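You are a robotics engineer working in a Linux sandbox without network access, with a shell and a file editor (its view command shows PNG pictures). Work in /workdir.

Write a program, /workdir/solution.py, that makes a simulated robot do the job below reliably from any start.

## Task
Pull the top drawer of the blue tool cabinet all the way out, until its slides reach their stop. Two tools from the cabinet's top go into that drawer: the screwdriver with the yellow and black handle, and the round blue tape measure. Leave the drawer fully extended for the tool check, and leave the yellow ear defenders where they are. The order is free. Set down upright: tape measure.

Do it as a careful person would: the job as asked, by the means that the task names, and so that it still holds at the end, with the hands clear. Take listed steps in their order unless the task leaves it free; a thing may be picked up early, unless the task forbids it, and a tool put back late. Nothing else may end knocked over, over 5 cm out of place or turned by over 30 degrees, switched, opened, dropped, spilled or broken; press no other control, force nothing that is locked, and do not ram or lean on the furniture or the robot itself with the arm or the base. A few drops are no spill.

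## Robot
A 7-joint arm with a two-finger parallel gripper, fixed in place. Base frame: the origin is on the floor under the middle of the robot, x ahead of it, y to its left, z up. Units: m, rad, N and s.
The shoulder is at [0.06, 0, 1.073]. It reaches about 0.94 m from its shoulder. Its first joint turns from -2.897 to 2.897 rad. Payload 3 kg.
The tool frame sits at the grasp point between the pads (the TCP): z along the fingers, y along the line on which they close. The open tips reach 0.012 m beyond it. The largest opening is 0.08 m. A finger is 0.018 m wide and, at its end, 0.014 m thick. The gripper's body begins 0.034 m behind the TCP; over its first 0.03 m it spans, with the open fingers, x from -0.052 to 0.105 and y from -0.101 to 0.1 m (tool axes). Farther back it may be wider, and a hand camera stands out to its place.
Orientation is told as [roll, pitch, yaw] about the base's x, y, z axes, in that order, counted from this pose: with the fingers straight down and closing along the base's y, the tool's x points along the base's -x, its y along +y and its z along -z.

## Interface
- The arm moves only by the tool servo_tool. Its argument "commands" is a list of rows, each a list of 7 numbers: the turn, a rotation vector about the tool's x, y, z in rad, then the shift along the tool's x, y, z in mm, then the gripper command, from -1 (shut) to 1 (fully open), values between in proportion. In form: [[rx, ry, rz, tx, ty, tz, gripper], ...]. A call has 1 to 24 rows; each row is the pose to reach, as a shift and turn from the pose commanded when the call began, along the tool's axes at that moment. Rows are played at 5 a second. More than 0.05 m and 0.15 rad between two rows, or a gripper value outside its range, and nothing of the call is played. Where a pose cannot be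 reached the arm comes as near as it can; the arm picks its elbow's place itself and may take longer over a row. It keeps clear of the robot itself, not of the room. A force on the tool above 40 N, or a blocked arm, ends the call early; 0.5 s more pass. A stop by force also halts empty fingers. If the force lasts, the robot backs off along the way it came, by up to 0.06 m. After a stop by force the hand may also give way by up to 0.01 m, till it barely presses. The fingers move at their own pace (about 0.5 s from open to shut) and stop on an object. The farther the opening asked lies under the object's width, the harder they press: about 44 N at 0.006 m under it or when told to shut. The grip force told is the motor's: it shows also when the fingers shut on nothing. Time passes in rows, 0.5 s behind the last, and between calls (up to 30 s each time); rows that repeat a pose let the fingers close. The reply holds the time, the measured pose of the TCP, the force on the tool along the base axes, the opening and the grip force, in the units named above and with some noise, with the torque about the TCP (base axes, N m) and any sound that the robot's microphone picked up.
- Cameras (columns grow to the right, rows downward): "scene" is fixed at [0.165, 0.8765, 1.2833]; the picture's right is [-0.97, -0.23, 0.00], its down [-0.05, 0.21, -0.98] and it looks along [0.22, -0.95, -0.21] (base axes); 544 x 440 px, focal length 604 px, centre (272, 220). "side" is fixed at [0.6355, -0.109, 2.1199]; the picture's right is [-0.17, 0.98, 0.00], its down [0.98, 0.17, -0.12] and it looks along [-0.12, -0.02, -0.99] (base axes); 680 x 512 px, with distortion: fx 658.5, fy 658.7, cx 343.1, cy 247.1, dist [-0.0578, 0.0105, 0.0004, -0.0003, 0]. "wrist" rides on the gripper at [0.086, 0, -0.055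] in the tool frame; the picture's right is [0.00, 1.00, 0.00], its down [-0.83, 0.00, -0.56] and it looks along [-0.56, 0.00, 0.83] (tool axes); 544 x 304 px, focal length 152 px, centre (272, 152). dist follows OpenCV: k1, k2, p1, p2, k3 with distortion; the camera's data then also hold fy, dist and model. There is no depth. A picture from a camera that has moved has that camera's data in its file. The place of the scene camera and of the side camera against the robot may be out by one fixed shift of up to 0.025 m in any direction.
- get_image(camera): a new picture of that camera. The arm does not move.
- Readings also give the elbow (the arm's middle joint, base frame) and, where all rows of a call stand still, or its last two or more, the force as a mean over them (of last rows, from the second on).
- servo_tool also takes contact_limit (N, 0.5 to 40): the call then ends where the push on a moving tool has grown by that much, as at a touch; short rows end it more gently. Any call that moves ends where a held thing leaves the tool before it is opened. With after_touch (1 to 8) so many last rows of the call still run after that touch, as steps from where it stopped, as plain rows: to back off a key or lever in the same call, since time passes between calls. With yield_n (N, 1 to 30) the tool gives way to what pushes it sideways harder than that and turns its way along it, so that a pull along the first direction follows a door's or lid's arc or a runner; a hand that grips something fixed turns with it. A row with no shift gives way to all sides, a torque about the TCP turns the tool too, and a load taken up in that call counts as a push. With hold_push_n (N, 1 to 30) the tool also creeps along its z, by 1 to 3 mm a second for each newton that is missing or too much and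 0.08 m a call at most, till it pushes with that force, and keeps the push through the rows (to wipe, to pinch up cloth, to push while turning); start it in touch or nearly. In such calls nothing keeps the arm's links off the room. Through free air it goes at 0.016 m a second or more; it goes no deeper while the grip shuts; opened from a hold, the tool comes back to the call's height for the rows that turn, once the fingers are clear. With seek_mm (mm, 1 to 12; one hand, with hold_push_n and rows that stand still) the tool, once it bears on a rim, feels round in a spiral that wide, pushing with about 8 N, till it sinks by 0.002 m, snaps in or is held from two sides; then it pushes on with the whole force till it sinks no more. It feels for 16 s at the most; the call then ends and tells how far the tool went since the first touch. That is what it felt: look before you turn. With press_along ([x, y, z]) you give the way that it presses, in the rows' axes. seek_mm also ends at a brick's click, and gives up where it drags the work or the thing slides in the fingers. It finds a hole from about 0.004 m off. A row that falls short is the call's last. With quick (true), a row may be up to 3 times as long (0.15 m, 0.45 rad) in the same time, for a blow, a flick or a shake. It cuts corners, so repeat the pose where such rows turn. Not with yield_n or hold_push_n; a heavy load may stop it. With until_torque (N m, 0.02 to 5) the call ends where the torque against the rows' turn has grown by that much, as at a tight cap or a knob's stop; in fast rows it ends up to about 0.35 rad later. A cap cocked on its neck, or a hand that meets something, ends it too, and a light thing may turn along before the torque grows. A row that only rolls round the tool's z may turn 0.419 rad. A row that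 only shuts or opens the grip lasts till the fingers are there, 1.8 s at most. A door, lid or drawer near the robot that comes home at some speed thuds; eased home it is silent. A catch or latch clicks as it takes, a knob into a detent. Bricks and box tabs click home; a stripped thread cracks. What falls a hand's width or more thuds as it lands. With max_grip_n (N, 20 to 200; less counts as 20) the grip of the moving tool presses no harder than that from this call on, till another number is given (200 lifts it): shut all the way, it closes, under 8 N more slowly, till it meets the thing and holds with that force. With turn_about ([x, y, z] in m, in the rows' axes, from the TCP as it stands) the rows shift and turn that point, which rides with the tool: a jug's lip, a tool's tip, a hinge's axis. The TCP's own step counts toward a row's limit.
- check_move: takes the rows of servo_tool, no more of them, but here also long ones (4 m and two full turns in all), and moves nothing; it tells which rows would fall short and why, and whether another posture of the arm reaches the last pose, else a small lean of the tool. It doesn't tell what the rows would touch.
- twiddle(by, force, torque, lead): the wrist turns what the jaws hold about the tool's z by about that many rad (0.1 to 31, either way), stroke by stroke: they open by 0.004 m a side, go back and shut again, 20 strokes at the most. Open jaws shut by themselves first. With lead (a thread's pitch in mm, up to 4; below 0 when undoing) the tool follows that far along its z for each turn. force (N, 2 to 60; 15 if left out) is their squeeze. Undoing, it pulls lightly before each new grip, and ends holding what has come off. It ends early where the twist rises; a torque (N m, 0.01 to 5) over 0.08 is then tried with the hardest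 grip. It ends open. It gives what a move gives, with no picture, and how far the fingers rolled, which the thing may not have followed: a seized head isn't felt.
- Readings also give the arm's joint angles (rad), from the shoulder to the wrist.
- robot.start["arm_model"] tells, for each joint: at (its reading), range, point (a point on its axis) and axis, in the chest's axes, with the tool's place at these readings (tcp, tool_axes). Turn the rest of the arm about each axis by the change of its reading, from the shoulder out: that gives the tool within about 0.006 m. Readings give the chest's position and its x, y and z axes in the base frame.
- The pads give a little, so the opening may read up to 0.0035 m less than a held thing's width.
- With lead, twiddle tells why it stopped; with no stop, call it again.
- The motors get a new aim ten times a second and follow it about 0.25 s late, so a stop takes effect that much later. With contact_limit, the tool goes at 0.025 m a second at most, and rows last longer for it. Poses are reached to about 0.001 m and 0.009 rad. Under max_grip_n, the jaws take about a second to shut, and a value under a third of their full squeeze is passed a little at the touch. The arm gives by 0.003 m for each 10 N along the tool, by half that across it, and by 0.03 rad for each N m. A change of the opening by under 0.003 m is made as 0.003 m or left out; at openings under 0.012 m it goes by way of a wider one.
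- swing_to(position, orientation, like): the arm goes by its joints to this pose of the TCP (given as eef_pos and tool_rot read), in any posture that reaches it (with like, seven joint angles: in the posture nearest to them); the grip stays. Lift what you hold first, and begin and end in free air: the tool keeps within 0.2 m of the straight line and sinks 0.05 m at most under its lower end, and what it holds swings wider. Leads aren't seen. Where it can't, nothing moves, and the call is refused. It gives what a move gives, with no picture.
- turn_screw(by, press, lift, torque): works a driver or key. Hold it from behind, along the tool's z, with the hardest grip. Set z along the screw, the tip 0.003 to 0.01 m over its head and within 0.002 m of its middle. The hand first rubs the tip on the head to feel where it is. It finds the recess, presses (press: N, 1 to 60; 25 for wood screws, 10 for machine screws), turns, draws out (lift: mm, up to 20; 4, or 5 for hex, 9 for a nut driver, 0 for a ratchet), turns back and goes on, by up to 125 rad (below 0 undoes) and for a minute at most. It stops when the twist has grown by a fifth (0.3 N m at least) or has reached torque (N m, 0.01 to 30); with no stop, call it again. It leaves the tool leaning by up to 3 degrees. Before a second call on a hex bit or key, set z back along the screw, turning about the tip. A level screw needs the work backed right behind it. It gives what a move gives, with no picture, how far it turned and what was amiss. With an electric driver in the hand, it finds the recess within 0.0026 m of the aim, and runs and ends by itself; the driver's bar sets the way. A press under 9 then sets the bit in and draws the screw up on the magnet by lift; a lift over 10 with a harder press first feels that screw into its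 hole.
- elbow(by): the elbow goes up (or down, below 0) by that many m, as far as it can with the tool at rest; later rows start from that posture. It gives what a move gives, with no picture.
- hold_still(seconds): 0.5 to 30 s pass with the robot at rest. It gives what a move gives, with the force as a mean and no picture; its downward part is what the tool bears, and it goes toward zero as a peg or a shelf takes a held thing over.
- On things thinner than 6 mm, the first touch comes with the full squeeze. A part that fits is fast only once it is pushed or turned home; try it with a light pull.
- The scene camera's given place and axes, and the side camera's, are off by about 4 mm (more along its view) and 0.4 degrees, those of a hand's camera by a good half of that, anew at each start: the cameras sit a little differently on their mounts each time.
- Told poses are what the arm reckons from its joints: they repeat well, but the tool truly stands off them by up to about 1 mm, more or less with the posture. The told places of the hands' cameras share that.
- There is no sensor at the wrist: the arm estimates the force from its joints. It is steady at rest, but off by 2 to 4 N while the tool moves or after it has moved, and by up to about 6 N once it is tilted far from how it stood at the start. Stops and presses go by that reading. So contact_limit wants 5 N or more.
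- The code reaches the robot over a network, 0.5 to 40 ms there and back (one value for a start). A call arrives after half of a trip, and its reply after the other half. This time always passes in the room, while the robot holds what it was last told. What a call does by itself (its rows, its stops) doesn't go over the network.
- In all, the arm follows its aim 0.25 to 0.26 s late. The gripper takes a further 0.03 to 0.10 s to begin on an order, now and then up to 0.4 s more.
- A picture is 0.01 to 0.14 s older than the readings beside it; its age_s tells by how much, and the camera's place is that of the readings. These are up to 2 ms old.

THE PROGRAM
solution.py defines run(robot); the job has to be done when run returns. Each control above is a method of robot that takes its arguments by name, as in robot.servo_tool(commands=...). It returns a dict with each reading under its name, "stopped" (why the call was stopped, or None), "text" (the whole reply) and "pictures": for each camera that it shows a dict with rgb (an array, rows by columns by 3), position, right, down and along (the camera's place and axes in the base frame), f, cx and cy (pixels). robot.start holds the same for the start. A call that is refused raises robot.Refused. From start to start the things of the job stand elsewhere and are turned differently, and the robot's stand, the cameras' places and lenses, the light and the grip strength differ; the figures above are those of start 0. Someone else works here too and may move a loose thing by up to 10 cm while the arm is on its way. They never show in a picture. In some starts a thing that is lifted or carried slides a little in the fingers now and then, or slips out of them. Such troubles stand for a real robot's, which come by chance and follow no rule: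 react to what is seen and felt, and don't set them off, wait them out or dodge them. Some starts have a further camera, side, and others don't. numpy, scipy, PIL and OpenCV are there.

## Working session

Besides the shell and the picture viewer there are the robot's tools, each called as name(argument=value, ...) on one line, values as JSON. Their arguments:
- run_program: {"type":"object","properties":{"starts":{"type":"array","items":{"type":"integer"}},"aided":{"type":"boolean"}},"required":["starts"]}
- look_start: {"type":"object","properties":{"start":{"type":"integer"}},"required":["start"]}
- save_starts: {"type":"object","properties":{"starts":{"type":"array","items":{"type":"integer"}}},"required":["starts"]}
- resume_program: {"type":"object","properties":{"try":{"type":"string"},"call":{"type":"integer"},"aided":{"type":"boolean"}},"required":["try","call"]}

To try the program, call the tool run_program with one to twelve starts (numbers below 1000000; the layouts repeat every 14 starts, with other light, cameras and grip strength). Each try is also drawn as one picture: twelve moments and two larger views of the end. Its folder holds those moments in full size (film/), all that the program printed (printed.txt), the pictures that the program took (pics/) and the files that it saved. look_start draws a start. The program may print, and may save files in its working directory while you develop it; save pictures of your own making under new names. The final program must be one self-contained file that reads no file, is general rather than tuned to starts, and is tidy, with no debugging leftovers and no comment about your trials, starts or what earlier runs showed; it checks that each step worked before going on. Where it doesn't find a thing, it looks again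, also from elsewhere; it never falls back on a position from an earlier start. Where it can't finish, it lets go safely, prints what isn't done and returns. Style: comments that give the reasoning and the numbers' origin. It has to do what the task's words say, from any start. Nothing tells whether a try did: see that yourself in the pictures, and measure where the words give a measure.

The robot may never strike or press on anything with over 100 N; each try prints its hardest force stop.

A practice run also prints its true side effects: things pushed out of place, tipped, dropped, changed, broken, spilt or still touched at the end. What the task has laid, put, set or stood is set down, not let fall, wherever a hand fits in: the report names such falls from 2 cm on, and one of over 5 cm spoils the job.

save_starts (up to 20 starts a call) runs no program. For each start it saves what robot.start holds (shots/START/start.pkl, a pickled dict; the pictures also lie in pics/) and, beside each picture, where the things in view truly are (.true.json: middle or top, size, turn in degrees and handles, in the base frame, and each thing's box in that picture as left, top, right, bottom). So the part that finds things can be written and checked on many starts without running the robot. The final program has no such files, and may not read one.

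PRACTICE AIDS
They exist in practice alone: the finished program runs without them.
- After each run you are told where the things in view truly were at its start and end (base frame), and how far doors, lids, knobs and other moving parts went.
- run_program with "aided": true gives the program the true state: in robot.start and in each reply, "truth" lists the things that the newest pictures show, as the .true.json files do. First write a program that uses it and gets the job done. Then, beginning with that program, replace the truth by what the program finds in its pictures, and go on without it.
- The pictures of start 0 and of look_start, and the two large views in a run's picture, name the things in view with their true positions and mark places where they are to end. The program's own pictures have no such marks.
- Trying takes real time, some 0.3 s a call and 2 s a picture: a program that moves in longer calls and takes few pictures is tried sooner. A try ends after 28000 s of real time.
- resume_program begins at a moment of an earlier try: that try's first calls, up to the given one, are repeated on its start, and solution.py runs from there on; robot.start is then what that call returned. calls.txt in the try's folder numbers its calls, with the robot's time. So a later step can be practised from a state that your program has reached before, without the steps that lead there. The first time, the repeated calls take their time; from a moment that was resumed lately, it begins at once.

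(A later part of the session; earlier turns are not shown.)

```bash
cd /workdir && cat runs/008_start1/printed.txt | cut -c1-260 | head -120
```

```text
mount [ 1.2 -1.2  4.4]
  #1 swing [ 0.632  0.403  0.01   1.094 -0.003  1.646  0.642] off 0.01
  #4 swing [ 0.295  0.504  0.08   0.939 -0.038  1.696 -0.815] off 0.08
cabinet [0.54  0.399] -180.0
  #7 swing [ 0.565 -0.438  0.372  2.213  0.159  1.344  0.476] off 0.01
  #10 swing [ 0.592 -0.384  0.169  2.192  0.065  1.332 -0.834] off 0.00
#12 survey ext 0.0000 [0.54  0.399] {} contents 13112 cpu 2
  #13 swing [ 1.035 -0.07   0.072  2.183 -1.822  1.175  0.599] off 0.08
  #17 feel left 0.0004 {} [ 1.087  0.553 -0.042  2.105 -2.032  1.319  1.148]
  #18 shut 0.0238
  #20 stopped: stopped in row 7: the force on the tool changed by as much as was asked; the commanded pose now lies on the ro | at [0.135, 0.4584, 0.9165] F [2.6, -5.5, 0.3] open 0.0238
  #20 feel left 0.0199 {'limit': 12, 'expected': 0.021} [ 1.513  0.51   0.37   2.25  -1.382  1.843  1.208]
  #24 swing [ 2.112 -0.688 -0.846  2.189 -0.494  1.463  1.054] off 0.10
  #27 swing [ 1.92  -0.668 -0.871  2.166 -0.497  1.463 -0.347] off 0.07
  #30 swing [ 1.108  0.471 -0.693  1.094  0.295  1.665  0.504] off 0.02
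  #33 swing [ 0.564  0.525 -0.36   0.932  0.18   1.712 -0.904] off 0.03
    search ear defenders 0.52 [0.728 0.502 1.001] up 1
    search ear defenders 0.18 [0.569 0.122 0.893] up 1
    search screwdriver 0.65 [0.689 0.101 0.975] up 1
    search screwdriver -0.15 [0.444 0.226 0.867] up 1
    search tape measure 0.53 [0.802 0.295 0.994] up 0
    search tape measure 0.00 [0.18  0.139 0.886] up 0
#35 survey ext 0.3735 [0.54  0.399] {'ear defenders': ([0.728, 0.502, 1.001], 22), 'screwdriver': ([0.689, 0.101, 0.975], 47), 'tape measure': ([0.802, 0.295, 0.994], 2)} contents 801 cpu 11
Setback: no grasp is within reach; looking again.
  #36 swing [ 0.565 -0.436  0.37   2.213  0.159  1.34   0.473] off 0.01
  #39 swing [ 0.588 -0.382  0.171  2.19   0.068  1.332 -0.843] off 0.00
  #42 swing [ 0.609  0.401  0.049  1.096 -0.017  1.642  0.658] off 0.05
  #45 swing [ 0.321  0.503  0.044  0.941 -0.021  1.696 -0.819] off 0.04
    fit ear defenders 0.52
    fit screwdriver 0.60
    fit tape measure 0.50
#47 survey ext 0.3735 [0.54  0.399] {'ear defenders': ([0.729, 0.501, 1.001], 23), 'screwdriver': ([0.689, 0.101, 0.975], 47), 'tape measure': ([0.803, 0.295, 0.994], 3)} contents 753 cpu 15
Setback: no grasp is within reach; looking again.
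  #48 swing [ 0.541 -0.438  0.387  2.211  0.169  1.344  0.468] off 0.02
  #51 swing [ 0.602 -0.384  0.159  2.196  0.061  1.325 -0.838] off 0.01
  #54 swing [0.641 0.405 0.003 1.093 0.002 1.648 0.644] off 0.00
  #57 swing [ 0.304  0.51   0.073  0.929 -0.033  1.707 -0.81 ] off 0.07
    fit ear defenders 0.52
    fit screwdriver 0.62
    fit tape measure 0.50
    search tape measure 0.51 [0.803 0.295 0.993] up 1
    search tape measure -0.02 [0.191 0.375 0.886] up 0
#59 survey ext 0.3735 [0.54  0.399] {'ear defenders': ([0.729, 0.501, 1.001], 22), 'screwdriver': ([0.689, 0.102, 0.975], 47), 'tape measure': ([0.803, 0.295, 0.993], 4)} contents 761 cpu 23
  #60 swing [ 0.358  0.309 -0.213  1.506  0.07   1.335 -0.679] off 0.03
    fit screwdriver 0.68
  #65 approach screwdriver [0.69  0.104 0.975] corr [0.963 1.55  0.   ] -1.3 dir [ 0.  0. -1.] at [20.  0.  2.] lift 0.06 from [-0.1492, 0.2956, 0.9755, -2.3485] goal [0.1601, -0.0896, 0.8675, -1.3089]
  #67 feel left 0.0007 {} [ 0.344  0.415 -0.185  1.754  0.091  0.983 -0.668]
  #68 shut 0.031
    fit screwdriver 0.45
  #71 slide [-3.526  0.     1.676] [ 0.  -5.8  0. ] 0.031
    fit screwdriver 0.39
  #74 slide [-4.595  0.     2.44 ] [-0.  -6.7 -0. ] 0.031
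  #76 stopped: stopped in row 10: the force on the tool changed by as much as was asked; the commanded pose now lies on the r | at [0.3741, 0.5126, 0.8693] F [0.2, -1.9, -1.6] open 0.031
  #76 feel left 0.0272 {'expected': 0.028} [ 0.806  0.424  0.204  2.093  0.007  0.555 -0.853]
  #81 swing [ 0.562 -0.436  0.375  2.21   0.157  1.346  0.478] off 0.00
  #84 swing [ 0.593 -0.382  0.168  2.19   0.063  1.33  -0.836] off 0.00
  #87 swing [0.644 0.405 0.    1.089 0.    1.649 0.646] off 0.00
  #90 swing [ 0.305  0.501  0.072  0.942 -0.035  1.696 -0.813] off 0.07
    fit ear defenders 0.56
    fit screwdriver 0.61
    fit tape measure 0.50
    search tape measure 0.51 [0.802 0.295 0.994] up 0
    search tape measure -0.01 [0.192 0.376 0.886] up 0
#92 survey ext 0.3735 [0.54  0.399] {'ear defenders': ([0.729, 0.501, 1.001], 23), 'screwdriver': ([0.379, 0.489, 0.87], 107), 'tape measure': ([0.802, 0.295, 0.994], 3)} contents 856 cpu 32
Setback: no grasp is within reach; looking again.
  #93 swing [ 0.574 -0.435  0.365  2.213  0.154  1.34   0.48 ] off 0.02
  #96 swing [ 0.6   -0.38   0.162  2.189  0.061  1.332 -0.836] off 0.01
  #99 swing [ 0.639  0.405  0.005  1.091 -0.002  1.648  0.648] off 0.01
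  #102 swing [ 0.304  0.506  0.075  0.934 -0.037  1.703 -0.813] off 0.07
    fit ear defenders 0.57
    fit screwdriver 0.65
    fit tape measure 0.47
    search tape measure 0.47 [0.803 0.294 0.994] up 0
    search tape measure 0.00 [0.18  0.139 0.886] up 0
#104 survey ext 0.3735 [0.54  0.399] {'ear defenders': ([0.728, 0.5, 1.001], 23), 'screwdriver': ([0.378, 0.489, 0.87], 107), 'tape measure': ([0.803, 0.294, 0.994], 0)} contents 834 cpu 39
Setback: no grasp is within reach; looking again.
  #105 swing [ 0.571 -0.435  0.367  2.213  0.155  1.342  0.478] off 0.01
  #108 swing [ 0.6   -0.384  0.161  2.192  0.061  1.328 -0.834] off 0.01
  #111 swing [ 0.637  0.407  0.01   1.087 -0.005  1.653  0.648] off 0.01
  #114 swing [ 0.3    0.51   0.082  0.929 -0.04   1.707 -0.812] off 0.08
    fit ear defenders 0.54
    fit screwdriver 0.58
    fit tape measure 0.48
    search tape measure 0.47 [0.802 0.294 0.994] up 0
    search tape measure 0.00 [0.18  0.139 0.886] up 0
#116 survey ext 0.3735 [0.54  0.399] {'ear defenders': ([0.728, 0.501, 1.001], 23), 'screwdriver': ([0.379, 0.49, 0.87], 108), 'tape measure': ([0.802, 0.294, 0.994], 2)} contents 811 cpu 45
Setback: no grasp is within reach; looking again.
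  #117 swing [ 0.565 -0.435  0.372  2.21   0.157  1.344  0.478] off 0.01
  #120 swing [ 0.602 -0.38   0.161  2.19   0.061  1.33  -0.834] off 0.01
  #123 swing [0.641 0.403 0.005 1.094 0.    1.646 0.649] off 0.00
  #126 swing [ 0.302  0.503  0.075  0.939 -0.033  1.7   -0.812] off 0.07
    fit ear defenders 0.55
    fit screwdriver 0.61
    fit tape measure 0.51
#128 survey ext 0.3735 [0.54  0.399] {'ear defenders': ([0.728, 0.501, 1.001], 23), 'screwdriver': ([0.379, 0.49, 0.87], 107), 'tape measure': ([0.803, 0.295, 0.994], 2)} contents 800 cpu 47
Setback: no grasp is within reach; looking again.
  #129 swing [ 0.572 -0.436  0.368  2.215  0.152  1.339  0.478] off 0.01
  #132 swing [ 0.618 -0.38   0.147  2.192  0.056  1.33  -0.834] off 0.03
  #135 swing [ 0.649  0.401 -0.005  1.1    0.     1.641  0.644] off 0.01
  #138 swing [ 0.309  0.51   0.065  0.927 -0.03   1.705 -0.817] off 0.06
    fit ear defenders 0.56
    fit screwdriver 0.62
    fit tape measure 0.53
#140 survey ext 0.3735 [0.54  0.399] {'ear defenders': ([0.728, 0.5, 1.001], 23), 'screwdriver': ([0.38, 0.49, 0.87], 108), 'tape measure': ([0.803, 0.295, 0.994], 4)} contents 820 cpu 49
Setback: no grasp is within reach; looking again.
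  #141 swing [ 0.552 -0.443  0.38   2.218  0.168  1.337  0.468] off 0.01
  #144 swing [ 0.588 -0.386  0.173  2.194  0.063  1.326 -0.838] off 0.00
  #147 swing [ 0.602  0.405  0.061  1.091 -0.026  1.648  0.66 ] off 0.06
  #150 swing [ 0.312  0.501  0.059  0.941 -0.028  1.696 -0.819] off 0.06
    fit ear defenders 0.55
    fit screwdriver 0.62
    fit tape measure 0.45
    search tape measure 0.45 [0.803 0.296 0.993] up 1
    search tape measure 0.00 [0.593 0.12  0.885] up 1
#152 survey ext 0.3735 [0.54  0.399] {'ear defenders': ([0.728, 0.501, 1.001], 23), 'screwdriver': ([0.38, 0.49, 0.87], 108), 'tape measure': ([0.803, 0.296, 0.993], 4)} contents 821 cpu 55
  #153 swing [ 0.431  0.548 -0.033  1.201 -0.077  1.147  0.358] off 0.03
    fit tape measure 0.64
  #158 approach tape measure [0.802 0.295 0.993] corr [-0.939 -0.292  0.   ] -0.4 dir [ 0.259 -0.    -0.966] at [-2.588  0.     9.659] lift 0.04 from [-0.2616, 0.104, 0.9935, -3.0787] goal [0.2649, -0.1798, 0.8855, -0.5236]
  #160 feel left 0.0009 {} [ 0.415  0.735 -0.03   1.23  -0.073  0.925  0.365]
  #161 shut 0.0321
```

View /workdir/runs/008_start1/film.png

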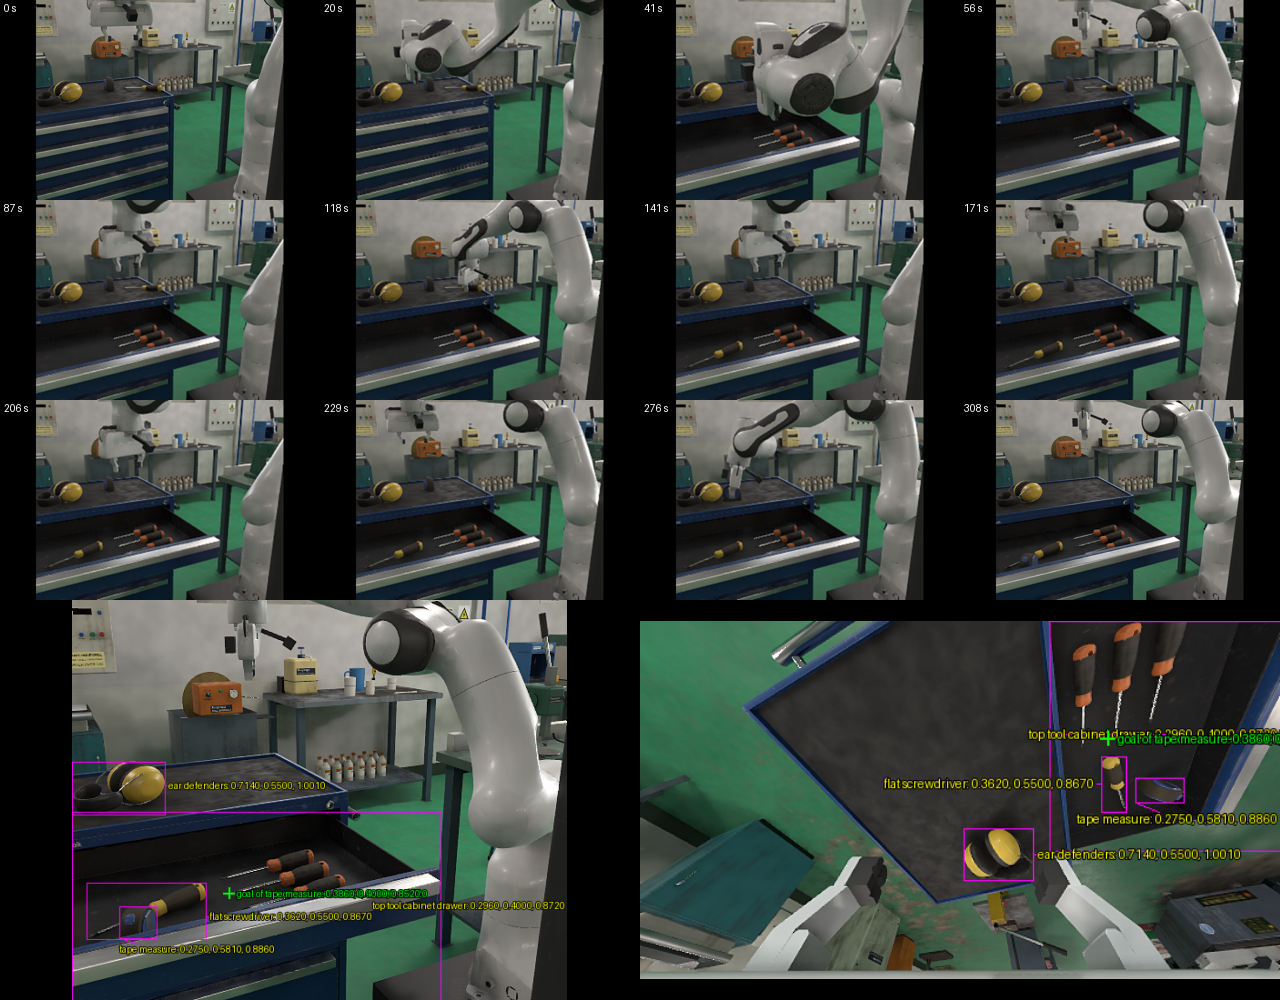

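```bash
cd /workdir && ls && wc -l src/*.py dev/*.py && cat build.sh && cat src/10_head.py src/20_see.py
```

```text
build.sh
dev
pics
runs
shots
solution.py
src
start0
summ.py
  112 src/10_head.py
  370 src/20_see.py
  141 src/30_arm.py
  293 src/40_plan.py
  300 src/50_job.py
   49 dev/90_debug.py
   44 dev/base.py
   20 dev/ev.py
   28 dev/kin_test.py
   10 dev/mont.py
   32 dev/p1.py
   26 dev/p2.py
   15 dev/t1.py
   23 dev/t2.py
   33 dev/t3.py
   14 dev/t4.py
   14 dev/t5.py
   31 dev/t6.py
    5 dev/t7.py
   14 dev/t8.py
   13 dev/tri.py
 1587 total
#!/bin/bash
cd /workdir; if [ "$1" = final ]; then cat src/*.py > solution.py; else cat src/*.py dev/90_debug.py > solution.py; fi; python -c "import ast;ast.parse(open('solution.py').read())" && wc -l solution.py
"""Pull the top drawer of the blue tool cabinet out to its stop and set the tape
measure (upright) and the yellow screwdriver down in it.

Only the wrist camera is used: it is there at every start and is the best placed.
The cabinet is found by its blue rim, the loose things by fitting small coloured
models to the pictures. Every movement is rehearsed on a model of the arm and of
the cabinet first, and whatever comes near a surface goes slowly and by touch.
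All lengths are in metres, all angles in radians.
"""
import copy
import itertools
from collections import namedtuple

import cv2
import numpy as np
from scipy import ndimage
from scipy.spatial.transform import Rotation

X, Y, Z = np.eye(3)

# The cabinet, measured by touch and by triangulation. Its own frame has the origin
# on the floor under the middle of the front face; u points out of the front, the
# way that the drawer opens, and v along the front.
WIDTH, DEPTH, RIM = 0.680, 0.460, 0.008
MAT_Z, RIM_Z = 0.960, 0.970
BAR_V, BAR_Z = 0.410, 0.900          # the push bar on its side
# The drawer. Its pull is an L-shaped strip, a flat plate with a lip hanging down.
TRAVEL = 0.375                       # what the slides allow; the stop itself is felt
FLOOR_Z, WALL_Z, FRONT_Z = 0.852, 0.912, 0.931
INSIDE_V, FRONT_V, FRONT_THICK = 0.300, 0.310, 0.018
PULL_V, PULL_OUT = 0.293, 0.034      # half the pull's length; how far it stands out
LIP_Z, LIP_HEIGHT = 0.916, 0.024     # the lip's middle, and what the jaws read on it

FULL_OPENING = 0.080
WRIST = 0.207                        # from the TCP back to the wrist's axis


class Setback(Exception):
    """A step did not work out; the caller looks again and has another go."""


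# ---------------------------------------------------------------- poses (4 x 4)

def pose(position=(0, 0, 0), turn=(0, 0, 0)):
    """Poses from positions and rotation vectors; both may be stacked."""
    position, turn = np.broadcast_arrays(np.asarray(position, float), np.asarray(turn, float))
    result = np.zeros(position.shape[:-1] + (4, 4))
    rotations = Rotation.from_rotvec(turn.reshape(-1, 3).copy()).as_matrix()
    result[..., :3, :3] = rotations.reshape(position.shape[:-1] + (3, 3))
    result[..., :3, 3] = position
    result[..., 3, 3] = 1
    return result


def tool_pose(position, z_axis, x_axis):
    """The pose with the fingers along z_axis and the camera on the side of x_axis."""
    result = pose(position)
    result[:3, :3] = np.column_stack([x_axis, np.cross(z_axis, x_axis), z_axis])
    return result


def shifted(poses, offset):
    """The same poses, moved by an offset along the base's axes."""
    return poses + pose(offset) - np.eye(4)


def turned(poses, turn):
    """The same poses, turned on the spot about the base's axes."""
    result = pose(turn=turn) @ poses
    result[..., :3, 3] = poses[..., :3, 3]
    return result


def turn_of(rotations):
    return Rotation.from_matrix(rotations.reshape(-1, 3, 3)).as_rotvec().reshape(rotations.shape[:-1])


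def difference(start, end):
    """The shift and the turn, along the base's axes, that lead from start to end."""
    return (end[..., :3, 3] - start[..., :3, 3],
            turn_of(end[..., :3, :3] @ np.swapaxes(start[..., :3, :3], -1, -2)))


def gap(start, end):
    """How far two poses are apart; 0.1 rad counts as 0.01 m."""
    shift, turn = difference(start, end)
    return length(shift) + 0.1 * length(turn)


def between(start, end, share):
    shift, turn = difference(start, end)
    return shifted(turned(start, share * turn), share * shift)


def apply(poses, points):
    """Points (n, 3) carried by each of the poses: (..., n, 3)."""
    return points @ np.swapaxes(poses[..., :3, :3], -1, -2) + poses[..., None, :3, 3]


def length(vectors):
    return np.linalg.norm(vectors, axis=-1)


def lattice(*axes):
    """All combinations of the given values, one row each."""
    return np.stack(np.meshgrid(*axes, indexing="ij"), -1).reshape(-1, len(axes)).astype(float)


def ramp(values, zero, one):
    return np.clip((values - zero) / (one - zero), 0, 1)




# ---------------------------------------------------------------- pictures

# Colour classes, then two plain measures: log brightness, and blue less red.
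BLUE, BROWN, YELLOW, ORANGE, STEEL, DARK, GREY, PALE, ANY, LIGHT, BLUENESS = range(11)


def finger_corners(opening, side):
    """Corners of one finger in the tool frame: 14 mm thick at the tip, 27 at the root."""
    return np.array([[x * half, side * (opening / 2 + y * thick), z]
                     for z, half, thick in ((0.0125, 0.009, 0.014), (-0.006, 0.009, 0.015),
                                            (-0.022, 0.010, 0.027), (-0.040, 0.011, 0.027))
                     for x in (-1, 1) for y in (0, 1)])


class View:
    """A wrist picture as evidence per colour class: 1 for, -1 against, 0 not seen.

    mount is the camera's shift from its told place, along its own axes.
    """

    def __init__(self, picture, tool, opening, mount=(0, 0, 0)):
        self.tool = tool
        self.axes = np.array([picture["right"], picture["down"], picture["along"]], float)
        self.origin = np.add(picture["position"], mount @ self.axes)
        self.focal = np.array([picture["f"], picture.get("fy", picture["f"])])
        self.centre = np.array([picture["cx"], picture["cy"]]) - 0.5
        rgb = np.ascontiguousarray(picture["rgb"])
        if "dist" in picture:
            matrix = np.eye(3)
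            matrix[:2, :2], matrix[:2, 2] = np.diag(self.focal), self.centre
            rgb = cv2.undistort(rgb, matrix, np.array(picture["dist"], float))
        self.evidence = self._evidence(rgb)
        self.evidence[self._hidden(rgb.shape[:2], opening), :LIGHT] = 0

    @staticmethod
    def _evidence(rgb):
        # Logarithms of colour ratios do not depend on the brightness. Counted from the
        # grey mat, log(red / blue) is about 0.2 on the tools' brown-black rubber, over
        # 0.7 on yellow and orange, and under -0.5 on the blue paint and plastic.
        smooth = cv2.GaussianBlur(rgb.astype(np.float32), (0, 0), 0.7) + 6
        red, green, blue = np.moveaxis(np.log(smooth), -1, 0)
        warm, greenish, light = red - blue, green - (red + blue) / 2, smooth.mean(-1)
        mat = (abs(warm) < 0.2) & (abs(greenish) < 0.08) & (light < 110)
        level = np.median(light)
        if mat.any():
            warm, greenish = warm - np.median(warm[mat]), greenish - np.median(greenish[mat])
            level = np.median(light[mat])
        around = cv2.medianBlur(np.clip(light, 1, 255).astype(np.uint8), 15)
        strong = ramp(warm, 0.40, 0.65)
        # Red exceeds green by about a fifth on yellow and by over half on orange.
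        yellow = ramp(red - green, 0.42, 0.30)
        classes = {BLUE: ramp(-warm, 0.10, 0.40) * ramp(-warm / 2 - greenish, 0.0, 0.12),
                   BROWN: ramp(warm, 0.05, 0.14) * (1 - strong),
                   YELLOW: strong * yellow,
                   ORANGE: strong * (1 - yellow),
                   STEEL: ramp(abs(np.log((light + 10) / (around + 10))), 0.09, 0.30),
                   DARK: ramp(light / level, 0.85, 0.55),
                   GREY: ramp(abs(warm), 0.22, 0.10) * ramp(greenish, 0.13, 0.07),
                   PALE: ramp(light / level, 1.2, 1.7) * ramp(abs(warm), 0.30, 0.15)}
        evidence = np.zeros(warm.shape + (BLUENESS + 1,), np.float32)
        for colour, share in classes.items():
            evidence[..., colour] = 2 * share - 1
        evidence[..., LIGHT] = np.log(light)
        evidence[..., BLUENESS] = -warm * light / level
        return evidence

    def _hidden(self, size, opening):
        """The pixels behind the fingers and the gripper's body, and the border."""
        hidden = np.ones(size, np.uint8)
        hidden[1:-1, 1:-1] = 0
        body = lattice([-0.03, 0.03], [-0.1, 0.1], [-0.036, -0.05])
        for corners in (finger_corners(opening, -1), finger_corners(opening, 1), body):
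            pixels = self.project(apply(self.tool, corners))[0]
            cv2.fillConvexPoly(hidden, cv2.convexHull(pixels.round().astype(np.int32)), 1)
        return cv2.dilate(hidden, np.ones((3, 3), np.uint8)) > 0

    def without(self, points):
        """The same view with a thing that is accounted for blanked out."""
        pixels, depth = self.project(points)
        covered = np.zeros(self.evidence.shape[:2], np.uint8)
        if (depth > 0.02).all():
            outline = cv2.convexHull(pixels.round().astype(np.int32))
            cv2.polylines(cv2.fillConvexPoly(covered, outline, 1), [outline], True, 1, 5)
        rest = copy.copy(self)
        rest.evidence = self.evidence * (covered == 0)[..., None]
        return rest

    def project(self, points):
        local = (points - self.origin) @ self.axes.T
        depth = local[..., 2]
        return local[..., :2] / np.maximum(depth, 1e-3)[..., None] * self.focal + self.centre, depth

    def read(self, points, colour):
        """The evidence for a colour (one, or one per point) where the points appear."""
        pixels, depth = self.project(points)
        rows, columns, _ = self.evidence.shape
        x = np.clip(pixels[..., 0], 0, columns - 1.001)
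        y = np.clip(pixels[..., 1], 0, rows - 1.001)
        i, j = y.astype(int), x.astype(int)
        y, x, seen = y - i, x - j, self.evidence
        upper = seen[i, j, colour] * (1 - x) + seen[i, j + 1, colour] * x
        lower = seen[i + 1, j, colour] * (1 - x) + seen[i + 1, j + 1, colour] * x
        return (upper * (1 - y) + lower * y) * (depth > 0.01)


def camera_mount(view, opening):
    """How far the camera sits off its told place, from where it sees the fingers.

    It is often 3 mm and at times 9. The dark pads have sharp edges against the pale
    metal; they are given by their ends (outward from the pad's face, along the
    finger) and a step to their pale side.
    """
    edges = [((9.0, -5.0), (9.0, 7.5), (0.9, 0)), ((1.0, -6.0), (5.0, -6.0), (0, -0.9)),
             ((7.5, -6.8), (3.0, -11.3), (0.6, -0.6))]
    pale, dark = (np.vstack([np.linspace(a, b, 8) + sign * np.array(step) for a, b, step in edges]) / 1000
                  for sign in (1, -1))
    # The jaws' middle lies 0.8 mm beside the told TCP.
    pale, dark = (apply(view.tool, np.array([(0.009, side * (opening / 2 + y) - 0.0008, z)
                                             for side in (-1, 1) for y, z in points]))
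                  for points in (pale, dark))
    mount = np.zeros(3)
    for step, count in ((0.001, 6), (0.0002, 5)):
        mounts = mount + lattice(*[np.arange(-count, count + 1) * step] * 3) * (1, 1, 2)
        shifts = (mounts @ view.axes)[:, None]
        contrast = view.read(pale - shifts, LIGHT) - view.read(dark - shifts, LIGHT)
        mount = mounts[np.argmax(np.tanh(contrast).sum(1))]
    return mount


# ---------------------------------------------------------------- the loose things

Surface = namedtuple("Surface", "points normals colours")


class Shape:
    """A thing as coloured surface points, coarse for searching and fine for fitting.

    solid(x, y, z) gives the distance to the surface (below 0 inside) and the colour;
    rests lists how the thing can lie, as poses over a floor at height 0.
    """

    def __init__(self, name, solid, low, high, spacing, rests):
        self.name, self.rests = name, np.array(rests)
        self.fine, self.coarse = (self._sample(solid, low, high, s) for s in (spacing, 3.3 * spacing))

    @staticmethod
    def _sample(solid, low, high, spacing):
        # A lattice set askew spreads the points evenly over flat faces and their edges.
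        middle, reach = np.add(low, high) / 2, length(np.subtract(high, low)) / 2
        grid = apply(pose(middle, (0.4, 0.7, 0.2)), lattice(*[np.arange(-reach, reach, spacing)] * 3))
        grid = grid[abs(solid(*grid.T)[0]) < spacing / 2]
        slope = np.stack([solid(*(grid + d).T)[0] - solid(*(grid - d).T)[0] for d in 3e-4 * np.eye(3)], -1)
        normals = slope / np.maximum(length(slope), 1e-9)[:, None]
        points = grid - solid(*grid.T)[0][:, None] * normals
        return Surface(points, normals, solid(*points.T)[1])


def tape_solid(x, y, z):
    """A round case on a flat foot, with a blue disc on each face and a blue lock button.

    The origin is the discs' centre. A belt clip covers part of one disc and a
    label part of the other.
    """
    radius = np.hypot(x, z)
    outline = np.minimum(radius - 0.035, np.maximum(abs(x - 0.002) - 0.032, z))
    case = np.maximum.reduce([outline, -z - 0.0335, abs(y) - 0.0155])
    button = np.sqrt((x - 0.019) ** 2 + y ** 2 + (z - 0.025) ** 2) - 0.010
    disc = (radius < 0.0275) & (abs(y) > 0.012)
    covered = np.where(y > 0, abs(x) < 0.011, (abs(x) < 0.020) & (abs(z) < 0.012))
    colour = np.select([disc & covered, disc | (button < case)], [ANY, BLUE], BROWN)
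    return np.minimum(case, button), colour


def screwdriver_solid(x, y, z):
    """Yellow butt, dark grip, yellow collar, steel shaft; the origin is mid-grip."""
    radius = np.interp(x, [-0.047, -0.040, -0.030, 0.0, 0.020, 0.032, 0.045, 0.058],
                       [0.008, 0.014, 0.0165, 0.0165, 0.0145, 0.012, 0.013, 0.011])
    handle = np.maximum(np.hypot(y, z) - radius, abs(x - 0.0055) - 0.0525)
    shaft = np.maximum(np.hypot(y, z) - 0.003, abs(x - 0.11) - 0.057)
    return np.minimum(handle, shaft), np.select([x > 0.059, abs(x) < 0.0315], [STEEL, BROWN], YELLOW)


def defenders_solid(x, y, z):
    """Two yellow cups, cushion to cushion, and the dark headband lying beside them."""
    cups = (np.sqrt(((abs(x) - 0.026) / 0.037) ** 2 + (y / 0.050) ** 2 + (z / 0.041) ** 2) - 1) * 0.04
    band = np.maximum.reduce([abs(np.hypot(x, y - 0.088) - 0.050) - 0.006, abs(z + 0.022) - 0.018, 0.07 - y])
    return np.minimum(cups, band), np.select([band < cups, abs(x) > 0.027], [DARK, YELLOW], ANY)


# The tape measure's first rest is upright; after a fall it may lie on a face or an end.
TAPE = Shape("tape measure", tape_solid, (-0.04, -0.02, -0.04), (0.04, 0.02, 0.04), 0.003,
             [pose(0.0335 * Z)] + [pose(height * Z, sign * np.pi / 2 * axis)
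                                   for height, axis in ((0.0165, X), (0.034, Y)) for sign in (1, -1)])
SCREWDRIVER = Shape("screwdriver", screwdriver_solid, (-0.05, -0.02, -0.02), (0.17, 0.02, 0.02), 0.0028,
                    [pose(0.0155 * Z)])
DEFENDERS = Shape("ear defenders", defenders_solid, (-0.07, -0.06, -0.05), (0.07, 0.15, 0.05), 0.007,
                  [pose(0.041 * Z)])

Sighting = namedtuple("Sighting", "pose match")


def agreement(surface, poses, views):
    """The evidence summed over a thing's image, and that image's size: (view, pose, colour)."""
    points = apply(poses, surface.points)
    normals = surface.normals @ np.swapaxes(poses[..., :3, :3], -1, -2)
    members = surface.colours[:, None] == np.setdiff1d(surface.colours, ANY)
    sums, sizes = [], []
    for view in views:
        rays = view.origin - points
        area = np.maximum((normals * rays).sum(-1), 0) / length(rays) ** 3
        sums.append((area * view.read(points, surface.colours)) @ members)
        sizes.append(area @ members)
    return np.array(sums), np.array(sizes)


def match_of(sums, sizes):
    """From -1 to 1. Each colour counts alike, so a thing must show all of its colours."""
    scale = sizes.sum(-1, keepdims=True)
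    return ((sums / scale).sum(0) / ((sizes / scale).sum(0) + 1e-3)).mean(-1)


def fit(shape, start, views, shifts=(X, Y), turns=(Z,), step=0.005):
    """Climb from a first guess to the pose that covers the most agreeing pixels.

    A turn of 1 rad is weighed like a shift of 0.04 m, about the size of the things.
    """
    scale = agreement(shape.fine, start, views)[1].sum(-1, keepdims=True)
    moves = lattice(*[(0, -1, 1)] * (len(shifts) + len(turns)))
    shift, turn = moves[:, :len(shifts)] @ np.array(shifts), moves[:, len(shifts):] @ np.array(turns)
    best = start
    for _ in range(40):
        poses = shifted(turned(best, turn * step / 0.04), shift * step)
        sums, sizes = agreement(shape.fine, poses, views)
        index = np.argmax((sums.sum(-1) / scale).sum(0))
        best, match = poses[index], match_of(sums, sizes)[index]
        if index == 0:
            step /= 2
            if step < 0.0003:
                break
    return Sighting(best, match)


def is_gone(shape, place, view):
    """Whether a view shows the place where a thing was, and nothing like the thing there."""
    return match_of(*agreement(shape.coarse, place, [view])) < -0.5


def search(shape, spots, views):
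    """The best fit of a thing that rests on one of the spots (points on a floor)."""
    guesses = []
    near = lattice([-0.03, -0.015, 0, 0.015, 0.03], [-0.03, -0.015, 0, 0.015, 0.03], [0.005])
    colours = np.intersect1d(shape.coarse.colours, [BLUE, BROWN, YELLOW])
    for rest in shape.rests:
        # Only spots with all of the thing's hues nearby are worth trying.
        probes = (spots + rest[:3, 3])[:, None] + near
        shares = [sum(np.maximum(view.read(probes, c), 0).mean(-1) for view in views) for c in colours]
        likely = spots[np.argsort(-np.prod(np.add(shares, 0.01), 0))[:400]]
        yaws = np.arange(0, 2 * np.pi, np.pi / 8)[:, None] * Z
        poses = (pose(likely[:, None], yaws) @ rest).reshape(-1, 4, 4)
        scores = match_of(*agreement(shape.coarse, poses, views))
        for _ in range(3):
            index = np.argmax(scores)
            guesses.append((scores[index], poses[index]))
            shift, turn = difference(poses[index], poses)
            scores[(length(shift) < 0.03) & (length(turn) < 0.8)] = -1
    guesses.sort(key=lambda guess: -guess[0])
    return max((fit(shape, start, views) for _, start in guesses[:5]), key=lambda found: found.match)


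# ---------------------------------------------------------------- the cabinet

def guess_cabinet(views, robot_at):
    """Coarse search of a top view for a grey rectangle with a blue outline."""
    cell, axis = 0.01, np.arange(-1.5, 1.5, 0.01)
    ground = lattice(axis, axis, [RIM_Z]).reshape(len(axis), len(axis), 3)
    blue, grey = (np.clip(sum(view.read(ground, c) for view in views), -1, 1).astype(np.float32)
                  for c in (BLUE, GREY))
    # The rim is narrower than a cell and the yaw is tried in steps, so the blue is widened.
    blue = np.maximum(cv2.dilate(blue, np.ones((3, 3), np.uint8)), -0.3)
    offsets = lattice(*[np.arange(-42, 43) * cell] * 2, [0])
    best = (-np.inf, None)
    for yaw in np.arange(0, np.pi, np.pi / 45):
        u, v, _ = abs(apply(pose(turn=-yaw * Z), offsets)).T
        edge = np.maximum(u - DEPTH / 2, v - WIDTH / 2).reshape(85, 85)
        score = sum(cv2.filter2D(image, -1, (mask / mask.sum()).astype(np.float32))
                    for image, mask in ((blue, abs(edge + RIM / 2) < cell / 2), (grey, edge < -0.02)))
        index = np.unravel_index(np.argmax(score), score.shape)
        if score[index] > best[0]:
            best = (score[index], pose(ground[index] * (1, 1, 0), yaw * Z))
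    # Of the two long sides, the front is the one with the pale pull; the robot's side
    # of the cabinet decides where the pictures do not.
    frames = [best[1] @ pose(turn=flip * Z) @ pose(DEPTH / 2 * X) for flip in (0, np.pi)]
    pull = lattice([PULL_OUT / 2], np.linspace(-0.25, 0.25, 21), [FRONT_Z])
    return max(frames, key=lambda frame: np.sign((robot_at - best[1][:3, 3]) @ frame[:3, 0]) / 2
               + np.mean([view.read(apply(frame, pull), PALE) for view in views]))


def fit_cabinet(frame, views):
    """Fit the frame to the rim's inner edge. Also gives the share of each side that was seen."""
    middle = np.array([-DEPTH / 2, 0, 0])
    sides = [(sign * axis, distance, half) for sign in (1, -1)
             for axis, distance, half in ((X, DEPTH / 2, WIDTH / 2), (Y, WIDTH / 2, DEPTH / 2))]
    for reach in (0.04, 0.02, 0.01):
        offsets = np.arange(-reach, reach, 0.0005)
        rows, seen = [], np.zeros((4, 40), bool)
        for view, (number, (outward, distance, half)) in itertools.product(views, enumerate(sides)):
            line = (middle + (distance - RIM) * outward + RIM_Z * Z
                    + np.linspace(0.02 - half, half - 0.02, 40)[:, None] * np.cross(Z, outward))
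            rays = line - apply(np.linalg.inv(frame), view.origin[None])
            # Seen from inside, the blue goes on down the rim's dim inner face, so the edge
            # may show anywhere on that face: half of it is taken off, half is doubt.
            face = np.maximum(rays @ outward / abs(rays[:, 2]), 0) * (RIM_Z - MAT_Z) / 2
            pixel = length(rays) ** 2 / abs(rays[:, 2]) / view.focal[0]
            points = apply(frame, line[:, None] + (offsets - face[:, None])[..., None] * outward)
            step = np.minimum(pixel, 0.004)[:, None, None] * (frame[:3, :3] @ outward)
            rise = view.read(points + step, BLUENESS) - view.read(points - step, BLUENESS)
            rise *= (view.read(points + step, BLUE) > 0) & (view.read(points - 2.5 * step, GREY) > 0)
            good = rise.max(1) > 0.15
            seen[number] |= good
            rows.append(np.column_stack([np.tile(outward[:2], (40, 1)), np.cross(Z, line - middle) @ outward,
                                         offsets[rise.argmax(1)], 0.001 + pixel / 2 + face])[good])
        slopes, misses, doubts = np.hsplit(np.vstack(rows), [3, 4])
        weights = doubts ** -2
        for _ in range(8):
            # Outliers (things in front of the rim) lose their weight; what is not seen stays put.
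            change = np.linalg.solve((slopes * weights).T @ slopes + 1e3 * np.eye(3), (slopes * weights).T @ misses)
            weights = 1 / (doubts ** 2 + (slopes @ change - misses) ** 2)
        u, v, yaw = change[:, 0]
        frame = frame @ pose(middle + (u, v, 0), yaw * Z) @ pose(-middle)
    return frame, seen.mean(1)


def drawer_extension(frame, views):
    """How far the drawer is out: where its blue front ends and its pale pull begins."""
    places = np.arange(-0.03, TRAVEL + 0.06, 0.001)
    points = apply(frame, lattice(places, np.linspace(-0.27, 0.27, 28), [FRONT_Z - 0.002]))
    blue, pale = (sum(view.read(points, c) for view in views).reshape(len(places), -1).mean(1)
                  for c in (BLUE, PALE))
    edge = [blue[i - 6:i].mean() - blue[i:i + 6].mean() + pale[i + 4:i + 28].mean() / 2
            for i in range(10, len(places) - 28)]
    return places[10 + np.argmax(edge)] - 0.0005




DRAWER_CELLS = lattice(np.arange(1, 89) * 0.004, np.arange(-74, 75) * 0.004, [FLOOR_Z])


def drawer_contents(frame, views, earlier):
    """Which cells of the open drawer's floor are taken; a cell that no view shows stays as it was.

    A cell is taken if, at some height, every view that shows it has a colour or steel there.
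    """
    taken = np.zeros(len(DRAWER_CELLS), bool)
    for height in (0.026, 0.015, 0.005):
        points, free, shown = DRAWER_CELLS + height * Z, False, False
        for view in views:
            eye = apply(np.linalg.inv(frame), view.origin[None])[0]
            rim, front, wall = (points + (eye - points) * (z - points[0, 2]) / (eye[2] - points[0, 2])
                                for z in (RIM_Z, FRONT_Z, WALL_Z))
            gaps = np.min([rim[:, 0], TRAVEL - FRONT_THICK - front[:, 0], INSIDE_V - abs(wall[:, 1])], 0)
            marks = np.max([view.read(apply(frame, points), c) for c in (BLUE, YELLOW, ORANGE, STEEL)], 0)
            shown |= (gaps > 0.008) & (marks != 0)
            free |= (gaps > 0.008) & (marks < -0.3)
        taken |= shown & ~free
    # Grain makes specks; even a bare shaft covers 25 cells.
    labels = ndimage.label(taken.reshape(88, -1), np.ones((3, 3)))[0].ravel()
    return taken & (np.bincount(labels)[labels] >= 20) | earlier & ~shown
```

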